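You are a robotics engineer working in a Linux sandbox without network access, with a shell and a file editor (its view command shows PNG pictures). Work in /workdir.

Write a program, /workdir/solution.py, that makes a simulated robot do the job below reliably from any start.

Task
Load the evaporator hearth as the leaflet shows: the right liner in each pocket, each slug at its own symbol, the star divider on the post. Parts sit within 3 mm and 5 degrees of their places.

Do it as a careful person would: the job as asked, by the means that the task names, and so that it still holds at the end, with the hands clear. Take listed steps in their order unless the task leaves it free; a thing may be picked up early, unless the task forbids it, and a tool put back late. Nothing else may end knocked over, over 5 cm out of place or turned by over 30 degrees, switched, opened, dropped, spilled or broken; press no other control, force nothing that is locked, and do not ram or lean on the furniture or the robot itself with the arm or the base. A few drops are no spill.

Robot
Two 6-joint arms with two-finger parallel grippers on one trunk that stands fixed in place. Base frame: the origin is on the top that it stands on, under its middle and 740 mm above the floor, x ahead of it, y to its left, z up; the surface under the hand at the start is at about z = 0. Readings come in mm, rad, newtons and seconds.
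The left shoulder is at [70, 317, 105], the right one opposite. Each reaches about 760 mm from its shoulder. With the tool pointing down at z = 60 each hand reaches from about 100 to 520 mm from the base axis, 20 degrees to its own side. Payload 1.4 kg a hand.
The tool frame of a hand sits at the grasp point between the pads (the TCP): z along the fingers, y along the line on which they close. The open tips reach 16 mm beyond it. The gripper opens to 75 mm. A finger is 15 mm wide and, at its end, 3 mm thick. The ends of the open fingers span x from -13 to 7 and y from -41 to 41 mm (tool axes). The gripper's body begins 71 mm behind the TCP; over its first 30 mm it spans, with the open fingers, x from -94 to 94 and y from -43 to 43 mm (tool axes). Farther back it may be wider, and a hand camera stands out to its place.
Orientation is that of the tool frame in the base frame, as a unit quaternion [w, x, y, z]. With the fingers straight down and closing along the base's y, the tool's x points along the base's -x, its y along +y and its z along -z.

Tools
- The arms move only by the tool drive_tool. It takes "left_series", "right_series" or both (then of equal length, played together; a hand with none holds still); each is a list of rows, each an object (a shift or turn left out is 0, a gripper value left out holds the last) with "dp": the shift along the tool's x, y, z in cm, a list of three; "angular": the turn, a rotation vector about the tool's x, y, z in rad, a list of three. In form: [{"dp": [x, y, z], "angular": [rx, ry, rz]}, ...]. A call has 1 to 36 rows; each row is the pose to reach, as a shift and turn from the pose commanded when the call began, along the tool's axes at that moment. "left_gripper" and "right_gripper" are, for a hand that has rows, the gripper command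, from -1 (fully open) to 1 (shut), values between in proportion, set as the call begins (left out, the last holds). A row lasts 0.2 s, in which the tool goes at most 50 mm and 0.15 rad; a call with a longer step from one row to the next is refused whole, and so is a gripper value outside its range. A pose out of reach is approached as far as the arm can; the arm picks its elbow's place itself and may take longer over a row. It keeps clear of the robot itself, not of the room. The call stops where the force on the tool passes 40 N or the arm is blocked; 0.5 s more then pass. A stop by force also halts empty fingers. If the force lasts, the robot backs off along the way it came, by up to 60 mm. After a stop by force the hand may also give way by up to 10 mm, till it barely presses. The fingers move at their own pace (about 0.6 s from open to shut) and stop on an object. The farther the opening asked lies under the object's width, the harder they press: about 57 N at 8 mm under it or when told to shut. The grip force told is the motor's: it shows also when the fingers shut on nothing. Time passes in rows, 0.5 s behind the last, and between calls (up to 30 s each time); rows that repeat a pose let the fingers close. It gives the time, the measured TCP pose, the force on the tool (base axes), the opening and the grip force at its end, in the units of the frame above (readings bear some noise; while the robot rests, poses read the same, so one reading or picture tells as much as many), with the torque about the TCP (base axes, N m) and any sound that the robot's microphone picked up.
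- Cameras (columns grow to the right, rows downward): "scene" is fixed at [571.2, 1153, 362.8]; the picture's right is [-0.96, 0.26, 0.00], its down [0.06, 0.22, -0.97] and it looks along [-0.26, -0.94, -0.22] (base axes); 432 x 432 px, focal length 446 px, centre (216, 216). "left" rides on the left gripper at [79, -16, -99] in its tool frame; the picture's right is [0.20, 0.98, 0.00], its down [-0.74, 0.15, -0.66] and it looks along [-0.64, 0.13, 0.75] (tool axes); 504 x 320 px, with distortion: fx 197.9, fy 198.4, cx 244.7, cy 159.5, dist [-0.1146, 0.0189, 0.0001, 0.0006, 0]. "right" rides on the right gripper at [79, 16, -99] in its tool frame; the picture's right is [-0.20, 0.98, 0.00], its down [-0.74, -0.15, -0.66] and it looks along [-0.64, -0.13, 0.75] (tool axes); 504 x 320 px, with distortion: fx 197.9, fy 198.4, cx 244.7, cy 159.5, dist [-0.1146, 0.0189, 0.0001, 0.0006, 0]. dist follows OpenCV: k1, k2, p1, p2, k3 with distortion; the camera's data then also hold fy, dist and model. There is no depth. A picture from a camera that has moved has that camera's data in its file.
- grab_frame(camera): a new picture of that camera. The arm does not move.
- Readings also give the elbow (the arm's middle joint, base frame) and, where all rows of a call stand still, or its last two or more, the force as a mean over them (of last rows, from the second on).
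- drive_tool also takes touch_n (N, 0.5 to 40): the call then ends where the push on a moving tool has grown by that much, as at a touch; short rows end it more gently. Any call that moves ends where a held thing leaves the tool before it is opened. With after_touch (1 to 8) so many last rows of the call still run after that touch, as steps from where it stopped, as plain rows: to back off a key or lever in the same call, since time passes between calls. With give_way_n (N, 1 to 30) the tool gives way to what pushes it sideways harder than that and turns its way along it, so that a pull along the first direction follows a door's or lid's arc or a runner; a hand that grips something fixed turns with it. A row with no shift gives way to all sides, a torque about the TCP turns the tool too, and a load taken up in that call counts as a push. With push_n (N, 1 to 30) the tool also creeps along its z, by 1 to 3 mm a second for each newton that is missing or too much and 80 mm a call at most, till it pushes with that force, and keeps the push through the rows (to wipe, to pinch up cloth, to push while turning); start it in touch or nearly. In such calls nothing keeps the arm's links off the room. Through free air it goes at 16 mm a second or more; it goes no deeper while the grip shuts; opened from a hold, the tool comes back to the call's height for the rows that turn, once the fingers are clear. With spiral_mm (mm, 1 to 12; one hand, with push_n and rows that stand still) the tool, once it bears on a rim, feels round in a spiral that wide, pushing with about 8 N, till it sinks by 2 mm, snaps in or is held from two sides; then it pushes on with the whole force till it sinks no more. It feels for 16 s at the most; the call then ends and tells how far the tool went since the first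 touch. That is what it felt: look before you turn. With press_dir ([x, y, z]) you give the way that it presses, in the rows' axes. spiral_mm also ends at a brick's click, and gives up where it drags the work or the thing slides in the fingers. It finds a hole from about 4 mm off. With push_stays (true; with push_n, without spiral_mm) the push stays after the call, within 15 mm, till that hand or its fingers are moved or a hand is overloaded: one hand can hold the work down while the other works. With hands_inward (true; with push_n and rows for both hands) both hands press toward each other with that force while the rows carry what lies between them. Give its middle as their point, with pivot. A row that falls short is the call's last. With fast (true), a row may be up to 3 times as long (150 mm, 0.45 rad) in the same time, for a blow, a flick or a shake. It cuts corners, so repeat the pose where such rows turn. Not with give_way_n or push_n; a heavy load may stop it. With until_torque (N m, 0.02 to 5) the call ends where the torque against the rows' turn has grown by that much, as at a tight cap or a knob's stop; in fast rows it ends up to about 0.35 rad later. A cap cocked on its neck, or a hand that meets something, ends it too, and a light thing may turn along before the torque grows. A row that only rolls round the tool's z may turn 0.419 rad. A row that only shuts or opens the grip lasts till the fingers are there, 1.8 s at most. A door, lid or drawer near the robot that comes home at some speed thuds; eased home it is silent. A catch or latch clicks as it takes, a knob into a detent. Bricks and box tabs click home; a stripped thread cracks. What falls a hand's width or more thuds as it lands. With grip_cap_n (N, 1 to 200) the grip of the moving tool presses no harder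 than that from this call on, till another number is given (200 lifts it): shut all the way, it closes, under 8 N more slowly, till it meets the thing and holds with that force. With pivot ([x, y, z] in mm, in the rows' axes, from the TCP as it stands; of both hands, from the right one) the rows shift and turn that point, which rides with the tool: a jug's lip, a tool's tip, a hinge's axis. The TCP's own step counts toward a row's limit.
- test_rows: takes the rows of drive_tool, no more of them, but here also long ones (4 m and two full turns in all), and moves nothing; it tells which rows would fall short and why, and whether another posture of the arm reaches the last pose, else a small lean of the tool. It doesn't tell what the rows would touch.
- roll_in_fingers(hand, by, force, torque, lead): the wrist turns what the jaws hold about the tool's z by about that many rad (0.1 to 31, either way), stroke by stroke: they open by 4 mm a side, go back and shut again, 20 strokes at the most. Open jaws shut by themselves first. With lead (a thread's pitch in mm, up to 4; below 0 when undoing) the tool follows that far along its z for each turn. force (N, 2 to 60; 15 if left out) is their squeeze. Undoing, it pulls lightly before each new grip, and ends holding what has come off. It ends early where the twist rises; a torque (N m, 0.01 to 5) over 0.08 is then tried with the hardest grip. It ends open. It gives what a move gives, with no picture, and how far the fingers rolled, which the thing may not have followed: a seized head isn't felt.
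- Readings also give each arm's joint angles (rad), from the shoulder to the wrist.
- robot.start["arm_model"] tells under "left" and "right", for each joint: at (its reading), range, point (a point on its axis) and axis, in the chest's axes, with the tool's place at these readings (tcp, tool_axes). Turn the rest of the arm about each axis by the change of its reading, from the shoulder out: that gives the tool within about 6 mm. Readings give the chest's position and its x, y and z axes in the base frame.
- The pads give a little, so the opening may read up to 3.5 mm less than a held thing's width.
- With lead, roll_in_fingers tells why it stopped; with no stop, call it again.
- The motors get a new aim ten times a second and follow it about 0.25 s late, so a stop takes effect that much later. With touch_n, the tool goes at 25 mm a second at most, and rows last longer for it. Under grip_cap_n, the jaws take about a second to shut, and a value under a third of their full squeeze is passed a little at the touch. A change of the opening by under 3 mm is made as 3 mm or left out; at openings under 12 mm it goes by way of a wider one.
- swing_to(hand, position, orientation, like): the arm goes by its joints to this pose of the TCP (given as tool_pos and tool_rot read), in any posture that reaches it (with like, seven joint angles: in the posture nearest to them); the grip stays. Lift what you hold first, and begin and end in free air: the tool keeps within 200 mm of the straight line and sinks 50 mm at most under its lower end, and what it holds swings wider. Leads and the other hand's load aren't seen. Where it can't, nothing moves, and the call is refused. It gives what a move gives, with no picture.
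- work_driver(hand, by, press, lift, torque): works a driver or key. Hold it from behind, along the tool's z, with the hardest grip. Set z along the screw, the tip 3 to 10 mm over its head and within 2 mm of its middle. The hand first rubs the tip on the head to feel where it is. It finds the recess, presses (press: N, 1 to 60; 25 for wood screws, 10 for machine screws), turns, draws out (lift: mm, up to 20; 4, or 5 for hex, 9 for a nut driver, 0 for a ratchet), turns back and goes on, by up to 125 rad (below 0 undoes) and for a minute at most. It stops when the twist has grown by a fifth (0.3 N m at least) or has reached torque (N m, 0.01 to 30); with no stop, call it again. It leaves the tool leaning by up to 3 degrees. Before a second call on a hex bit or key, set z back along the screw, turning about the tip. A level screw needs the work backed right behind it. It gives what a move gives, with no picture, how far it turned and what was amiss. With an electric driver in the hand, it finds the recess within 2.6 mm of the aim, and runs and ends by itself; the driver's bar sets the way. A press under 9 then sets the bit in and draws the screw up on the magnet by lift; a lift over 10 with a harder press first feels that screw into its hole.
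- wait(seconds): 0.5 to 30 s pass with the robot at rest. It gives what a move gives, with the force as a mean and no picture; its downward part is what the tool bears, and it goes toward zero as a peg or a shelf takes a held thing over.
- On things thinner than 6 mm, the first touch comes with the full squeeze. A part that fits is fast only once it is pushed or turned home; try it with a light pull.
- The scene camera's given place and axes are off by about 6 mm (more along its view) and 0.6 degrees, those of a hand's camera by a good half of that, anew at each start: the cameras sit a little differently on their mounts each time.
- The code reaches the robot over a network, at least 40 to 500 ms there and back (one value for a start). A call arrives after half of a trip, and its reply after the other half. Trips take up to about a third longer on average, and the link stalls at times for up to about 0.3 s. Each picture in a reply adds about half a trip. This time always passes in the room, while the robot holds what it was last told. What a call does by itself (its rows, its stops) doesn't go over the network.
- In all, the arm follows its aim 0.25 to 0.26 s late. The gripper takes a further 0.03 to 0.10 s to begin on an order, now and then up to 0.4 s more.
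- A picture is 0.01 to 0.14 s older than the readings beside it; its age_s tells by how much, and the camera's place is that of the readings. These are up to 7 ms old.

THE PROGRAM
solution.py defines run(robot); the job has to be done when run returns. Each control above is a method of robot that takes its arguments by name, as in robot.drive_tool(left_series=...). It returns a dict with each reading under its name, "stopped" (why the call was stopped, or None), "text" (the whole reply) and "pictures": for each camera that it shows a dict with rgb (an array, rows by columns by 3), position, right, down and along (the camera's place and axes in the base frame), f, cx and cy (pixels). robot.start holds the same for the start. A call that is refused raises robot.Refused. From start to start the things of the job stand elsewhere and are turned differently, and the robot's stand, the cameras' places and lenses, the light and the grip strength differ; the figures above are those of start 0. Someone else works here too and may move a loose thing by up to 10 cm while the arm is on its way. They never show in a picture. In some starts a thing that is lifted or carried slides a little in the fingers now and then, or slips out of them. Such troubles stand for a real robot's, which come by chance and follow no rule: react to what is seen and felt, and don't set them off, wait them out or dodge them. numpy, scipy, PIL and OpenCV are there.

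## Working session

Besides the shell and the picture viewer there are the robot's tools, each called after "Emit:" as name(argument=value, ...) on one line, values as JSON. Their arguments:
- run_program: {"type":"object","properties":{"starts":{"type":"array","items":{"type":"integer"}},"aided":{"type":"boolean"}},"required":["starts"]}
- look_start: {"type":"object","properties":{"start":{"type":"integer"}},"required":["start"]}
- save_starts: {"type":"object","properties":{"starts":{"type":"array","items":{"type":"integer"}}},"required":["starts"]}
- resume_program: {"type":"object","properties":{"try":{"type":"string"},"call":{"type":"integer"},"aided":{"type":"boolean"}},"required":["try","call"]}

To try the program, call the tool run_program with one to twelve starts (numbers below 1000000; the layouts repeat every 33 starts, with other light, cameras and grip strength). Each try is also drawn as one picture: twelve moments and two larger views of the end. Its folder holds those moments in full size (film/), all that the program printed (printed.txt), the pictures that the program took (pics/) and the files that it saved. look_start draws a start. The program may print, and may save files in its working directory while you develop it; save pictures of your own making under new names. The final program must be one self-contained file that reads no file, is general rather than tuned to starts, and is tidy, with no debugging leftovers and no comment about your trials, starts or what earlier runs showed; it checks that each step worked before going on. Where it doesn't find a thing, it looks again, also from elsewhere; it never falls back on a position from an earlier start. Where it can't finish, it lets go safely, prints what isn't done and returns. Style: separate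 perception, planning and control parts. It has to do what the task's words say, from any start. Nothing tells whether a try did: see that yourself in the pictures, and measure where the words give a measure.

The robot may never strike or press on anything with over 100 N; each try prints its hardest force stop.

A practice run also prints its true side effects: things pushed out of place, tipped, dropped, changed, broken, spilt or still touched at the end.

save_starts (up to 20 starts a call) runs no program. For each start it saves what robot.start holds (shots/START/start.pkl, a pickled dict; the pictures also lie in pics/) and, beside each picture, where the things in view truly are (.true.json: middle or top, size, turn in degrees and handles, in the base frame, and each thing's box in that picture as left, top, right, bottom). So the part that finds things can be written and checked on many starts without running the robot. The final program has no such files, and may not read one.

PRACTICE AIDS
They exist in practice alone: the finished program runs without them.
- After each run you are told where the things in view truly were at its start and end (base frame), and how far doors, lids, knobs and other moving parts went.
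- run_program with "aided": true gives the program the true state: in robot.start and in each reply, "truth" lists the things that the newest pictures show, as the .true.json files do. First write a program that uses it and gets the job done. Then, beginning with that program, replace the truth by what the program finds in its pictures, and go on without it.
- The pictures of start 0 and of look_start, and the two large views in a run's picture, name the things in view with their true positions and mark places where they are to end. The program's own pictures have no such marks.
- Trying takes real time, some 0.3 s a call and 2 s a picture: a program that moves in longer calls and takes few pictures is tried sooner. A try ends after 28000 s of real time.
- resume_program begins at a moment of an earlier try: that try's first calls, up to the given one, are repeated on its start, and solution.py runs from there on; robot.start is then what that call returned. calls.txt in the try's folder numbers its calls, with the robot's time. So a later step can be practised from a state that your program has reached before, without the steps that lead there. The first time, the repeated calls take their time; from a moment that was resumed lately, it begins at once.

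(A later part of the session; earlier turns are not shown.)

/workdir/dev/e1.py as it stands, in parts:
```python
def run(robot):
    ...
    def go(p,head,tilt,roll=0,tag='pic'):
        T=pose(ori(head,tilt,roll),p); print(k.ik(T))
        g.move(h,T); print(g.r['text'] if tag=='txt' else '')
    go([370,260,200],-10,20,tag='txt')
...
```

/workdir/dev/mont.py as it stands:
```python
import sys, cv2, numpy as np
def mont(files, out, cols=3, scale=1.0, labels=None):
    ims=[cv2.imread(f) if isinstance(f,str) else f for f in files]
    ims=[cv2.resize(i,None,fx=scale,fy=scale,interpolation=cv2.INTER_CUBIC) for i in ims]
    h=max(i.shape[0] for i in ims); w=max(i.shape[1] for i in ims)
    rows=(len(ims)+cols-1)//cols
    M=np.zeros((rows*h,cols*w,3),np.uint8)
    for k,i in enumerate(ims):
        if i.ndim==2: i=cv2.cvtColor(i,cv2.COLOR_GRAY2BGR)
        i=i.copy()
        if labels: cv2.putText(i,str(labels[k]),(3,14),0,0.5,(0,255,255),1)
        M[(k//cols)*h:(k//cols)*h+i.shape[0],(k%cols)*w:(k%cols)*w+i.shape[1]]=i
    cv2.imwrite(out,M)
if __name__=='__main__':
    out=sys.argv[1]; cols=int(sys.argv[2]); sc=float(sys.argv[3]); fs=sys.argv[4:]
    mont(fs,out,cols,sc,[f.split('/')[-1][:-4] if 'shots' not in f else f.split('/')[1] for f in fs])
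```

```bash
cd /workdir; ls -R runs/004_start3 | head -60; cut -c1-420 runs/004_start3/printed.txt | grep -v '^$'; cat runs/004_start3/calls.txt | cut -c1-200 | head
```

```text
runs/004_start3:
calls.txt
film
film.png
log.pkl
pics
printed.txt
solution.py

runs/004_start3/film:
00_0s.png
01_5s.png
02_5s.png
03_10s.png
04_17s.png
05_23s.png
06_23s.png
07_28s.png
08_35s.png
09_37s.png
10_37s.png
11_41s.png

runs/004_start3/pics:
000_left.json
000_left.png
000_right.json
000_right.png
000_scene.json
000_scene.png
030_scene.json
030_scene.png
(array([ 0.13,  0.04,  0.  ,  1.48,  1.27,  1.55, -0.05]), np.float64(0.01210186027710723))
move left t 1.6 cmd [370. 260. 200.] err [-0.3  2.5  2.1] [0.07 0.24 1.15] F [3.2, 0.9, 2.4] open 75.0 0.0 None []
time: 1.6
left_tool_pos: [369.7, 262.5, 202.1]
left_tool_rot: [0.171, 0.076, 0.982, -0.013]
left_force: [3.2, 0.9, 2.4]
left_ft_torque: [0.03, 0.05, 0.06]
left_opening: 75.0
left_finger_force: 0.0
left_joint angles: [0.119, 0.044, 0.0, 1.47, 1.286, 1.559, -0.033]
left_elbow: [90.9, 296.0, 369.0]
right_tool_pos: [386.8, -220.0, 123.5]
right_tool_rot: [-0.011, -0.004, 1.0, 0.004]
right_force: [0.0, 0.3, 0.1]
right_ft_torque: [-0.01, 0.0, 0.01]
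right_opening: 75.0
right_finger_force: 0.3
right_joint angles: [0.209, 0.442, 0.0, 1.293, 1.426, 1.56, 0.201]
right_elbow: [190.0, -272.1, 343.9]
left joints allow a turn about the tool's z of: [2.094, -2.094]
chest position: [0.0, 0.0, 105.0]
chest axes: [[1.0, 0.0, 0.0], [0.0, 1.0, 0.0], [0.0, 0.0, 1.0]]
(array([ 0.29,  0.3 ,  0.  ,  1.16,  1.42,  1.57, -0.01]), np.float64(0.009809434379496922))
move left t 2.9 cmd [400. 200. 200.] err [ 3.5 -0.7 -0.3] [-0.64 -1.08 -0.59] F [-5.4, 2.6, -5.0] open 75.0 0.0 None []
(array([ 0.3 ,  0.62,  0.  ,  0.99,  1.53,  1.57, -0.  ]), np.float64(0.01578751773298739))
move left t 4.2 cmd [420. 190. 130.] err [ 1.4  1.3 -1.5] [-0.86 -0.33 -0.38] F [-7.4, 4.1, -3.1] open 75.0 0.1 None []
(array([ 0.3 ,  1.01,  0.  ,  0.45,  1.94,  1.57, -0.  ]), np.float64(402.6460523690031))
move left t 5.1 cmd [420. 190. 110.] err [ 0.2  0.9 21.5] [ -5.16 -14.69  -0.17] F [-8.0, 3.4, -3.5] open 75.0 0.0 None []
(array([ 0.29, -0.28,  0.  ,  2.08,  0.81,  1.57, -0.01]), np.float64(0.03528366749412052))
move left t 7.2 cmd [330. 220. 130.] err [-7.5  1.2 -7.9] [ -3.84 -12.49   0.17] F [1.2, -2.2, 2.6] open 75.0 0.0 None []
(array([ 0.36, -0.18,  0.  ,  1.73,  0.72,  1.42, -0.13]), np.float64(0.013499216611570702))
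move left t 8.9 cmd [400. 150. 240.] err [-34.7  14.3   4.6] [ -4.15 -12.79   1.5 ] F [-2.6, 1.5, -4.1] open 75.0 0.0 None []
(array([ 0.38,  0.03,  0.  ,  1.65,  0.68,  1.45, -0.12]), np.float64(0.0011268769253149793))
move left t 10.2 cmd [440. 130. 200.] err [-30.   10.8  14.4] [ -4.41 -12.2    0.28] F [-3.1, 2.4, -2.9] open 75.0 0.1 None []
(array([ 0.15,  0.19,  0.  ,  1.5 ,  0.7 ,  1.28, -0.3 ]), np.float64(0.0006828023752414486))
move left t 11.7 cmd [500. 200. 190.] err [-26.8   9.2  29.6] [ -4.19 -13.47   1.64] F [-5.3, -0.1, -3.9] open 75.0 0.2 None []
(array([0.6 , 0.09, 0.  , 1.63, 0.64, 1.6 , 0.03]), np.float64(0.012257369234073608))
move left t 13.6 cmd [420.  60. 190.] err [-23.3   4.2  24.9] [ -4.18 -13.67  -1.97] F [2.3, -1.7, 3.2] open 75.0 0.1 None []
(array([0.6 , 0.14, 0.  , 1.73, 0.66, 1.6 , 0.03]), np.float64(0.008071967510539076))
move left t 14.9 cmd [400.  70. 130.] err [-4.  -1.6 31.4] [ -5.1  -15.75  -0.53] F [-0.3, -0.4, 0.9] open 75.0 0.0 None []
(array([ 0.16,  0.24,  0.  ,  1.61,  0.73,  1.34, -0.33]), np.float64(0.0005253989210221414))
move left t 16.8 cmd [480. 210. 130.] err [-9.   2.7 30.8] [ -4.   -15.1    1.77] F [-5.0, 0.0, -3.6] open 75.0 0.1 None []
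(array([-0.09,  0.28,  0.  ,  1.39,  1.3 ,  1.59,  0.08]), np.float64(0.030844630196001307))
move left t 19.1 cmd [400. 330. 150.] err [-5.8 -1.1  1.7] [ -4.6  -15.57  -1.44] F [-5.4, -1.7, -4.2] open 75.0 0.2 None []
(array([-0.26,  0.49,  0.  ,  1.17,  1.3 ,  1.58,  0.04]), np.float64(0.003089305231276666))
move left t 20.4 cmd [440. 400. 130.] err [-7.3 -0.1  5.4] [ -3.66 -13.9    0.53] F [-5.4, -2.4, -3.4] open 75.0 0.0 None []
(array([-0.26,  0.49,  0.  ,  1.42,  1.06,  1.58,  0.04]), np.float64(0.0014155176912601993))
move left t 21.6 cmd [440. 400.  70.] err [ 7.4 -0.6 15.7] [ -3.93 -13.93  -0.31] F [-0.5, 0.4, 2.4] open 75.0 0.0 None []
(array([-0.09,  0.28,  0.  ,  1.39,  1.3 ,  1.59,  0.08]), np.float64(0.030844630196001307))
move left t 23.2 cmd [400. 330. 150.] err [0.4 3.1 3.2] [ -4.63 -15.82  -0.86] F [3.7, 2.2, 2.4] open 75.0 0.0 None []
(array([ 0.57,  0.21,  0.  ,  1.49,  1.44,  1.57, -0.05]), np.float64(0.0005854108236378839))
move left t 25.3 cmd [300. 150. 150.] err [-10.3  -0.6 -11.4] [ -5.62 -14.01  -0.59] F [-3.1, 2.6, -3.2] open 75.0 0.0 None []
(array([1.02, 0.45, 0.  , 1.25, 1.44, 1.57, 0.  ]), np.float64(0.0005287454953794584))
move left t 27.2 cmd [240.  10. 130.] err [ -1.9  -0.3 -12. ] [ -5.2  -13.41  -0.4 ] F [-2.1, 4.7, -3.4] open 75.0 0.1 None []
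(array([1.02, 0.45, 0.  , 1.49, 1.2 , 1.57, 0.  ]), np.float64(0.0007877639778667621))
move left t 28.3 cmd [240.  10.  70.] err [ 7.5 -3.4 -3.8] [ -4.06 -13.25   0.17] F [-0.2, -0.8, 1.4] open 75.0 0.0 None []
(array([1.02, 0.28, 0.  , 1.39, 1.3 , 1.57, 0.  ]), np.float64(0.0005049544834715127))
move left t 29.6 cmd [240.  10. 150.] err [ -4.1  -2.2 -15.3] [ -5.26 -13.77  -0.2 ] F [1.7, -1.9, -0.2] open 75.0 0.1 None []
(array([ 1.12,  0.6 ,  0.  ,  1.11,  0.91,  1.57, -0.  ]), np.float64(0.03462831290810748))
move left t 31.6 cmd [ 280. -150.  120.] err [-2.5  9.   9.7] [ -3.69 -13.27   0.72] F [-2.2, 6.7, -2.1] open 75.0 0.0 None []
(array([ 1.12,  0.59,  0.  ,  1.28,  0.75,  1.57, -0.  ]), np.float64(0.02486839594059571))
move left t 32.7 cmd [ 280. -150.   80.] err [ 3.9  0.6 17.9] [ -4.09 -13.82   0.35] F [-0.3, -1.3, 1.9] open 75.0 0.0 None []
(array([1.02, 0.29, 0.  , 1.34, 1.34, 1.57, 0.  ]), np.float64(0.0005003879644386638))
move left t 34.8 cmd [240.  10. 160.] err [ -8.   -8.8 -13.4] [ -5.7  -14.51  -1.31] F [2.3, -4.6, 2.7] open 75.0 0.0 None []
swing left t 36.7 cmd [300. 400. 160.] err [ 5.5  5.  -1.5] [ 1.23 -0.17  0.82] F [5.2, 1.1, 3.0] open 75.0 0.0 None []
time: 36.7
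left_tool_pos: [305.5, 405.0, 158.5]
left_tool_rot: [0.089, -0.179, 0.979, 0.026]
left_force: [5.2, 1.1, 3.0]
left_ft_torque: [0.08, -0.03, 0.07]
left_opening: 75.0
left_finger_force: 0.0
left_joint angles: [-0.389, -0.016, 0.0, 1.691, 1.279, 1.585, -0.03]
left_elbow: [75.0, 306.0, 368.9]
right_tool_pos: [386.8, -219.9, 123.6]
right_tool_rot: [-0.011, -0.004, 1.0, 0.004]
right_force: [-0.6, 0.5, -0.4]
right_ft_torque: [0.03, -0.02, 0.0]
right_opening: 75.0
right_finger_force: 0.2
right_joint angles: [0.209, 0.442, 0.0, 1.293, 1.426, 1.56, 0.201]
right_elbow: [190.0, -272.1, 343.9]
chest position: [0.0, 0.0, 105.0]
chest axes: [[1.0, 0.0001, 0.0], [-0.0001, 1.0, 0.0], [0.0, 0.0, 1.0]]
taken dict_keys(['stopped', 'text', 'taken', 'truth', 'pictures'])
{'stopped': None, 'text': 'left hand would fall short: row 2 (row 2: joint 4 at its end (1 is at the shoulder); short by 271.0 mm and 0.0 rad; no clear posture reaches the last pose from here)', 'left hand would fall short': 'row 2 (row 2: joint 4 at its end (1 is at the shoulder); short by 271.0 mm and 0.0 rad; no clear posture reaches the last pose from here)', 'truth': [{'name': 'molybdenum liner', 'centre': [474.
(array([ 0.43,  0.31,  0.  ,  1.49,  1.35,  1.57, -0.  ]), np.float64(0.0004626959118425607))
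move right t 38.6 cmd [ 340. -170.  120.] err [-1.2  0.7 -3.3] [ 0.17  1.33 -1.35] F [7.1, 2.8, 1.9] open 75.0 0.1 None []
(array([ 0.43,  0.32,  0.  ,  1.63,  1.19,  1.57, -0.  ]), np.float64(0.0023797255011669873))
move right t 39.7 cmd [ 340. -170.   80.] err [-2.6  0.4  2.8] [ 0.36  1.02 -0.4 ] F [2.5, 0.7, 2.0] open 75.0 0.0 None []
(array([0.46, 0.16, 0.  , 1.87, 1.11, 1.57, 0.03]), np.float64(0.00021955200401961323))
move right t 40.8 cmd [ 296. -181.   70.] err [-1.3  0.1 -0.6] [0.1  1.67 0.43] F [4.0, 1.1, 0.9] open 75.0 0.0 None []
1 1.6 s drive_tool
2 2.9 s drive_tool
3 4.2 s drive_tool
4 5.1 s drive_tool
5 7.2 s drive_tool
6 8.9 s drive_tool
7 10.2 s drive_tool
8 11.7 s drive_tool
9 13.6 s drive_tool
10 14.9 s drive_tool
```

View /workdir/runs/004_start3/film.png

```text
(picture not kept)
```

```bash
cd /workdir; sed -i "s/g.move(h,T); print(g.r\['text'\] if tag=='txt' else '')/g.move(h,T); g.grab(h)/; /go(\[420,190,110\],-17,-15)/d; /test_rows/d" dev/e1.py; cat dev/base.py dev/e1.py > solution.py
```

```text
(no output)
```

Emit:
run_program(starts=[3], aided=true)

```text
start 3: the program ran to its end; ended at 46 s after 50 calls; force stops 0; side effects: none; picture: runs/005_start3/film.png
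truly, at the start (base frame, mm): molybdenum liner middle [474.0, 395.0, 16.0], turned -123.0 degrees; gold slug middle [208.0, -33.0, 16.0], turned -105.0 degrees; graphite liner middle [454.0, 492.0, 16.0], turned -123.0 degrees; titanium slug middle [201.0, 54.0, 16.0], turned -141.0 degrees; alumina liner middle [377.0, 375.0, 16.0], turned -123.0 degrees; germanium slug middle [288.0, 61.0, 16.0], turned -123.0 degrees; graphite liner middle [435.0, 336.0, 16.0], turned -123.0 degrees; aluminium slug middle [161.0, 7.0, 16.0], turned -132.0 degrees; molybdenum liner middle [415.0, 433.0, 16.0], turned -123.0 degrees; copper slug middle [241.0, 101.0, 16.0], turned -150.0 degrees; graphite liner middle [512.0, 453.0, 16.0], turned -123.0 degrees; silica slug middle [248.0, 14.0, 16.0], turned -114.0 degrees; star divider middle [296.0, -181.0, 23.0], turned 65.0 degrees; liner tray middle [444.0, 414.0, 6.0], turned -123.0 degrees; slug tray middle [224.0, 34.0, 6.0], turned -130.0 degrees; leaflet middle [598.0, 27.0, 133.0], turned -122.0 degrees
truly, at the end (base frame, mm): molybdenum liner middle [474.0, 395.0, 16.0], turned -123.0 degrees; gold slug middle [208.0, -33.0, 16.0], turned -105.0 degrees; graphite liner middle [454.0, 492.0, 16.0], turned -123.0 degrees; titanium slug middle [201.0, 54.0, 16.0], turned -141.0 degrees; alumina liner middle [377.0, 375.0, 16.0], turned -123.0 degrees; germanium slug middle [288.0, 61.0, 16.0], turned -123.0 degrees; graphite liner middle [435.0, 336.0, 16.0], turned -123.0 degrees; aluminium slug middle [161.0, 7.0, 16.0], turned -132.0 degrees; molybdenum liner middle [415.0, 433.0, 16.0], turned -123.0 degrees; copper slug middle [241.0, 101.0, 16.0], turned -150.0 degrees; graphite liner middle [512.0, 453.0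, 16.0], turned -123.0 degrees; silica slug middle [248.0, 14.0, 16.0], turned -114.0 degrees; star divider middle [296.0, -181.0, 23.0], turned 65.0 degrees; liner tray middle [444.0, 414.0, 6.0], turned -123.0 degrees; slug tray middle [224.0, 34.0, 6.0], turned -130.0 degrees; leaflet middle [598.0, 27.0, 133.0], turned -122.0 degrees
9778667621))
move left t 31.6 cmd [240.  10.  70.] err [-2.7  3.1  8.7] [ 0.38  0.45 -0.41] F [-0.2, 0.4, 1.9] open 75.0 0.0 None []
(array([1.02, 0.28, 0.  , 1.39, 1.3 , 1.57, 0.  ]), np.float64(0.0005049544834715127))
move left t 33.2 cmd [240.  10. 150.] err [ 1.9 -3.1 -5.3] [ 0.12  0.34 -0.3 ] F [-0.2, 0.8, -2.9] open 75.0 0.0 None []
(array([ 1.12,  0.6 ,  0.  ,  1.11,  0.91,  1.57, -0.  ]), np.float64(0.03462831290810748))
move left t 35.3 cmd [ 280. -150.  120.] err [-2.2  9.9  3.2] [0.94 0.85 0.66] F [-2.3, 7.5, -3.2] open 75.0 0.1 None []
(array([ 1.12,  0.59,  0.  ,  1.28,  0.75,  1.57, -0.  ]), np.float64(0.02486839594059571))
move left t 36.7 cmd [ 280. -150.   80.] err [-0.3  4.7 10.4] [0.17 0.45 0.48] F [-0.1, 0.2, 1.6] open 75.0 0.0 None []
(array([1.02, 0.29, 0.  , 1.34, 1.34, 1.57, 0.  ]), np.float64(0.0005003879644386638))
move left t 39.0 cmd [240.  10. 160.] err [ 2.4 -8.  -2. ] [-1.08 -0.46 -0.76] F [3.0, -5.7, 3.3] open 75.0 0.1 None []
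swing left t 41.2 cmd [300. 400. 160.] err [ 2.2  2.1 -0.9] [0.7  0.32 0.54] F [4.4, 2.0, 2.9] open 75.0 0.0 None []
time: 41.2
left_tool_pos: [302.2, 402.1, 159.1]
left_tool_rot: [0.084, -0.177, 0.98, 0.022]
left_force: [4.4, 2.0, 2.9]
left_ft_torque: [0.04, -0.01, 0.07]
left_opening: 75.0
left_finger_force: 0.0
left_joint angles: [-0.387, -0.019, 0.0, 1.693, 1.295, 1.58, -0.033]
left_elbow: [73.9, 306.1, 368.9]
right_tool_pos: [386.9, -220.1, 123.5]
right_tool_rot: [-0.011, -0.005, 1.0, 0.003]
right_force: [0.1, -0.8, -0.4]
right_ft_torque: [0.0, 0.0, 0.03]
right_opening: 75.0
right_finger_force: 0.1
right_joint angles: [0.209, 0.442, 0.0, 1.293, 1.426, 1.56, 0.199]
right_elbow: [190.0, -272.1, 343.9]
chest position: [0.0, 0.0, 105.0]
chest axes: [[1.0, 0.0001, 0.0], [-0.0001, 1.0, 0.0], [0.0, 0.0, 1.0]]
taken dict_keys(['stopped', 'text', 'taken', 'truth', 'pictures'])
(array([ 0.43,  0.31,  0.  ,  1.49,  1.35,  1.57, -0.  ]), np.float64(0.0004626959118425607))
move right t 43.0 cmd [ 340. -170.  120.] err [-0.6  1.8 -4.3] [ 0.15  1.44 -1.35] F [5.7, 3.0, 1.7] open 75.0 0.1 None []
(array([ 0.43,  0.32,  0.  ,  1.63,  1.19,  1.57, -0.  ]), np.float64(0.0023797255011669873))
move right t 44.4 cmd [ 340. -170.   80.] err [-4.4 -0.2 -0.7] [-0.01  1.64 -0.63] F [4.2, 2.2, 0.0] open 75.0 0.2 None []
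(array([0.46, 0.16, 0.  , 1.87, 1.11, 1.57, 0.03]), np.float64(0.00021955200401961323))
move right t 45.8 cmd [ 296. -181.   70.] err [-1.4  0.2 -1.1] [0.01 1.53 0.43] F [4.1, 1.2, 1.5] open 75.0 0.0 None []
```

```bash
cd /workdir; R=runs/005_start3; grep '^move' $R/printed.txt | cut -c1-130; ls $R/pics/*.png | tr '\n' ' '; F=($(ls $R/pics/*_left.png)); python3 dev/mont.py view/a.png 2 1.8 ${F[@]:1:4}; python3 - <<'E'
import cv2,glob,sys
sys.path.insert(0,'dev'); from mont import mont
F=sorted(glob.glob('runs/005_start3/pics/*_left.png'))
mont([cv2.imread(f)[::-1,::-1] for f in F[5:11]],'view/b.png',2,1.8)
E
```

```text
move left t 1.4 cmd [370. 260. 200.] err [0.5 1.3 1.7] [0.16 0.82 0.93] F [4.3, 0.4, 3.7] open 75.0 0.0 None []
move left t 3.0 cmd [400. 200. 200.] err [ 3.4 -0.4 -0.6] [-0.64 -1.2  -0.7 ] F [-5.5, 1.6, -4.1] open 75.0 0.1 None []
move left t 4.7 cmd [420. 190. 130.] err [ 0.6  0.3 -0.5] [-0.65 -0.48 -0.38] F [-7.6, 2.7, -3.8] open 75.0 0.0 None []
move left t 6.7 cmd [330. 220. 130.] err [-5.4  0.3  0.4] [ 0.3   1.74 -0.02] F [2.8, -2.0, 1.8] open 75.0 0.0 None []
move left t 8.7 cmd [400. 150. 240.] err [-3.6  8.2 -4. ] [0.14 1.24 1.45] F [-3.2, 1.1, -3.2] open 75.0 0.0 None []
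move left t 10.3 cmd [440. 130. 200.] err [-8.   4.2 -7.4] [0.04 1.9  0.11] F [-4.1, 3.2, -3.4] open 75.0 0.0 None []
move left t 12.1 cmd [500. 200. 190.] err [-3.4  1.7 -2.9] [0.32 0.4  1.19] F [-6.1, 0.7, -3.6] open 75.0 0.0 None []
move left t 14.3 cmd [420.  60. 190.] err [-0.4 -2.1 -4.5] [ 0.49  1.01 -1.92] F [5.2, -3.0, 3.6] open 75.0 0.2 None []
move left t 15.8 cmd [400.  70. 130.] err [ 3.3 -1.3  8.7] [-1.15 -1.46 -0.5 ] F [-0.1, 0.4, 0.9] open 75.0 0.0 None []
move left t 18.0 cmd [480. 210. 130.] err [-0.8  2.5  1.5] [ 0.21 -0.92  1.62] F [-6.3, -1.7, -2.9] open 75.0 0.0 None []
move left t 20.6 cmd [400. 330. 150.] err [ 1.8 -2.8  1.2] [-0.25 -1.42 -1.74] F [-6.2, -0.9, -4.6] open 75.0 0.1 None []
move left t 22.1 cmd [440. 400. 130.] err [-0.8 -1.2  1. ] [ 0.06 -0.56  0.44] F [-7.0, -2.9, -3.4] open 75.0 0.1 None []
move left t 23.7 cmd [440. 400.  70.] err [-3.1 -1.7  6.9] [-0.19  0.34  0.42] F [0.7, -0.5, 1.8] open 75.0 0.1 None []
move left t 25.5 cmd [400. 330. 150.] err [  2.5   1.7 -10.9] [-0.42  0.76 -0.71] F [0.1, 1.1, -2.8] open 75.0 0.0 None []
move left t 28.0 cmd [300. 150. 150.] err [-1.6 -0.6 -1.3] [-0.39 -0.48  0.56] F [-4.6, 2.5, -2.2] open 75.0 0.0 None []
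move left t 30.2 cmd [240.  10. 130.] err [-1.7  2.   0.6] [-0.36  0.07 -0.41] F [-2.2, 6.6, -3.3] open 75.0 0.1 None []
move left t 31.6 cmd [240.  10.  70.] err [-2.7  3.1  8.7] [ 0.38  0.45 -0.41] F [-0.2, 0.4, 1.9] open 75.0 0.0 None []
move left t 33.2 cmd [240.  10. 150.] err [ 1.9 -3.1 -5.3] [ 0.12  0.34 -0.3 ] F [-0.2, 0.8, -2.9] open 75.0 0.0 None []
move left t 35.3 cmd [ 280. -150.  120.] err [-2.2  9.9  3.2] [0.94 0.85 0.66] F [-2.3, 7.5, -3.2] open 75.0 0.1 None []
move left t 36.7 cmd [ 280. -150.   80.] err [-0.3  4.7 10.4] [0.17 0.45 0.48] F [-0.1, 0.2, 1.6] open 75.0 0.0 None []
move left t 39.0 cmd [240.  10. 160.] err [ 2.4 -8.  -2. ] [-1.08 -0.46 -0.76] F [3.0, -5.7, 3.3] open 75.0 0.1 None []
move right t 43.0 cmd [ 340. -170.  120.] err [-0.6  1.8 -4.3] [ 0.15  1.44 -1.35] F [5.7, 3.0, 1.7] open 75.0 0.1 None []
move right t 44.4 cmd [ 340. -170.   80.] err [-4.4 -0.2 -0.7] [-0.01  1.64 -0.63] F [4.2, 2.2, 0.0] open 75.0 0.2 None []
move right t 45.8 cmd [ 296. -181.   70.] err [-1.4  0.2 -1.1] [0.01 1.53 0.43] F [4.1, 1.2, 1.5] open 75.0 0.0 None []
runs/005_start3/pics/000_left.png runs/005_start3/pics/000_right.png runs/005_start3/pics/000_scene.png runs/005_start3/pics/002_left.png runs/005_start3/pics/004_left.png runs/005_start3/pics/006_left.png runs/005_start3/pics/009_left.png runs/005_start3/pics/011_left.png runs/005_start3/pics/013_left.png runs/005_start3/pics/016_left.png runs/005_start3/pics/018_left.png runs/005_start3/pics/020_left.png runs/005_start3/pics/023_left.png runs/005_start3/pics/025_left.png runs/005_start3/pics/027_left.png runs/005_start3/pics/030_left.png runs/005_start3/pics/032_left.png runs/005_start3/pics/034_left.png runs/005_start3/pics/037_left.png runs/005_start3/pics/039_left.png runs/005_start3/pics/041_left.png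 runs/005_start3/pics/044_left.png runs/005_start3/pics/046_left.png runs/005_start3/pics/048_left.png runs/005_start3/pics/051_scene.png runs/005_start3/pics/053_right.png runs/005_start3/pics/055_right.png runs/005_start3/pics/057_right.png 
```

View /workdir/view/a.png

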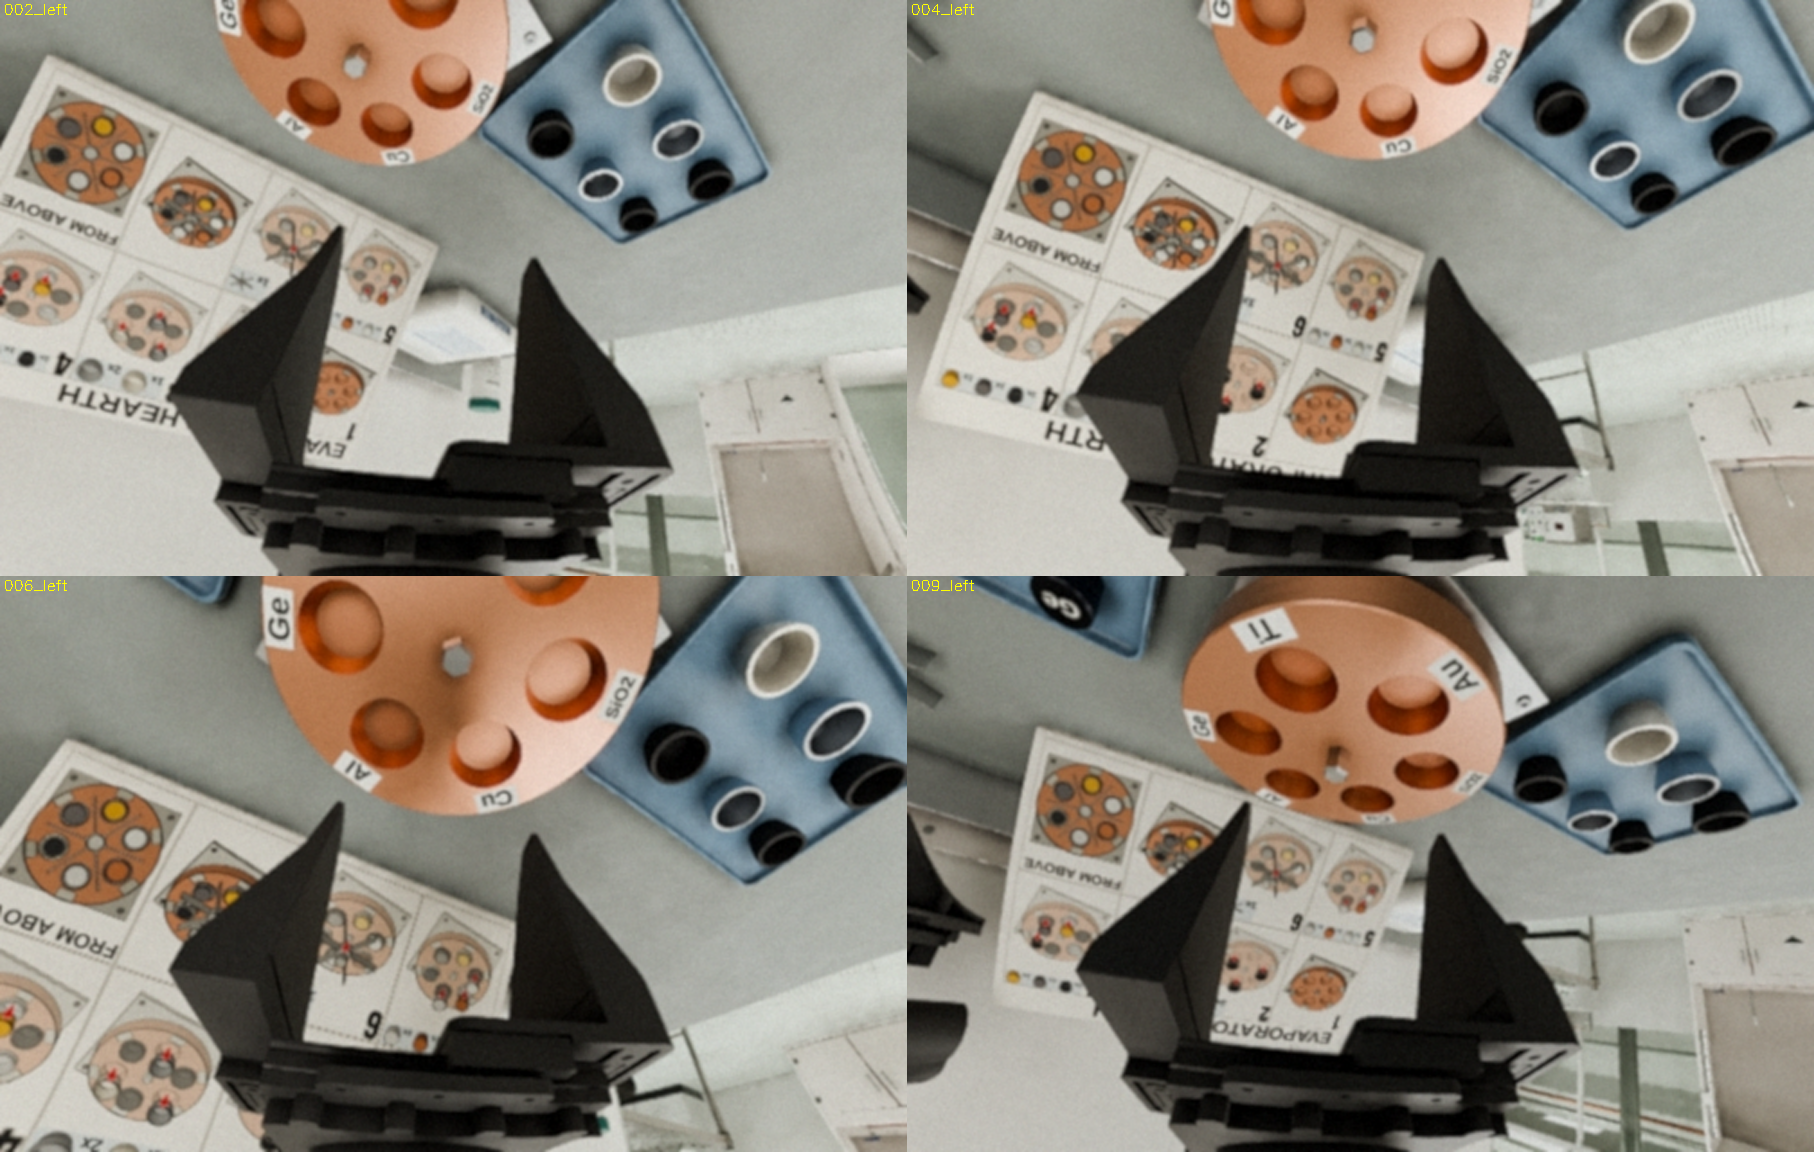

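View /workdir/view/b.png

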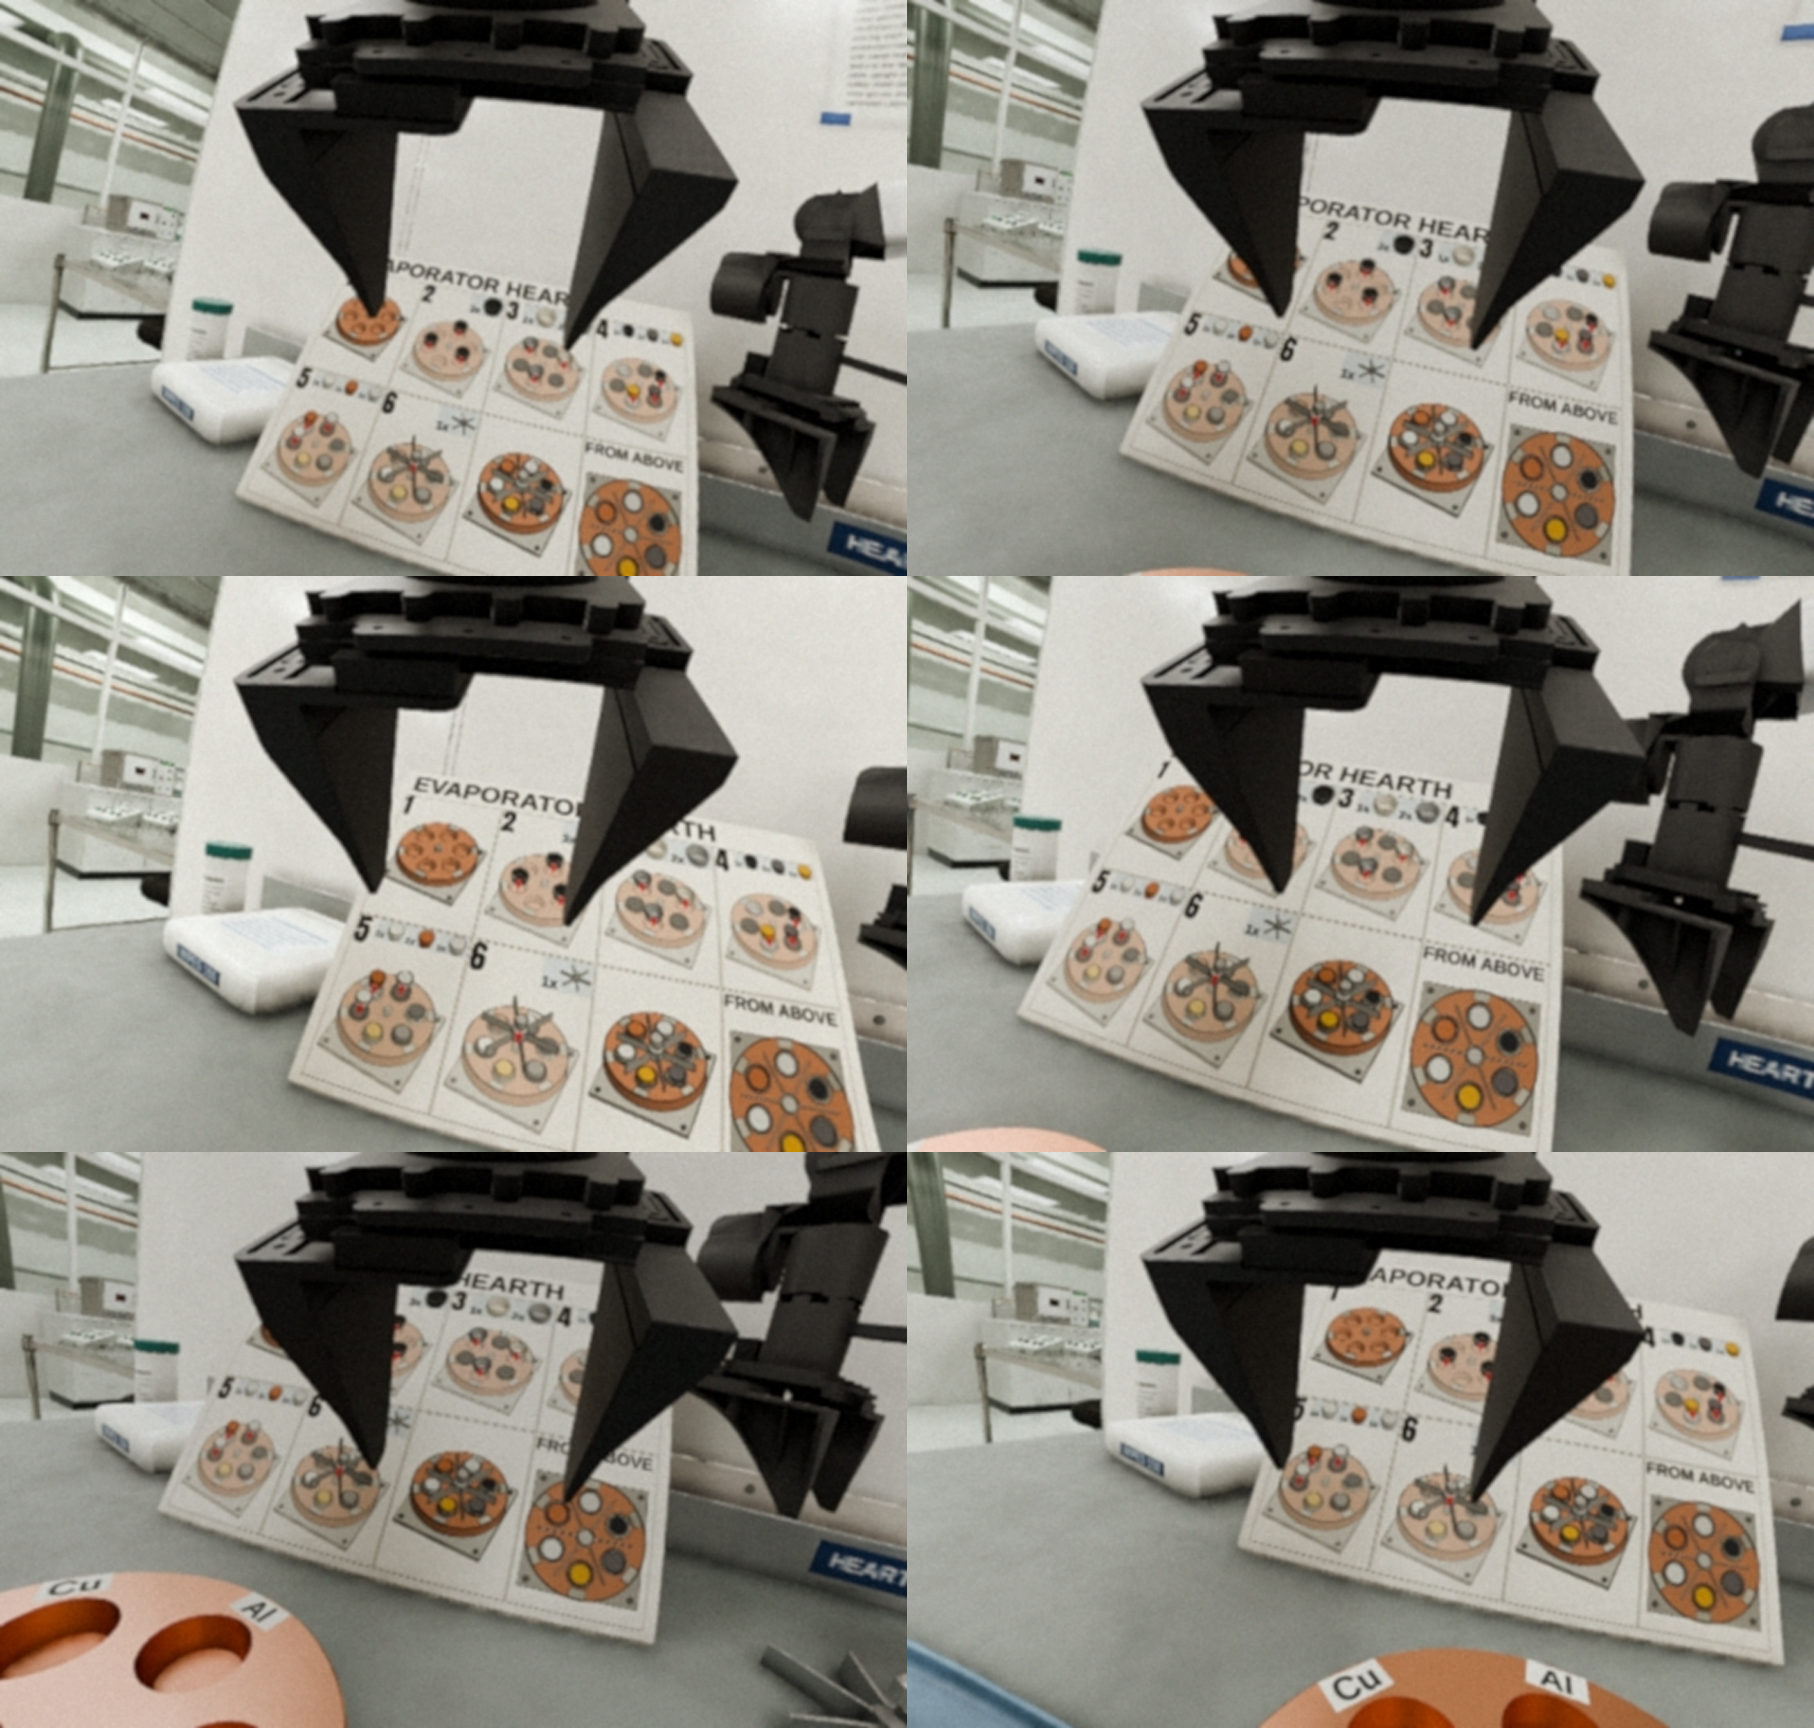

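```bash
cd /workdir; python3 - <<'E'
import cv2,glob,sys
sys.path.insert(0,'dev'); from mont import mont
F=sorted(glob.glob('runs/005_start3/pics/*_left.png'))
a=cv2.imread(F[7])[::-1,::-1][100:320,170:490]; b=cv2.imread(F[8])[::-1,::-1][90:310,60:380];c=cv2.imread(F[6])[::-1,::-1][100:320,100:420]
mont([a,b,c,cv2.imread('shots/5/pics/000_scene.png')[60:280,:320]],'view/b.png',2,3)
mont(F[11:20]+sorted(glob.glob('runs/005_start3/pics/*_right.png'))[1:],'view/a.png',3,1.3)
E
```

```text
(no output)
```

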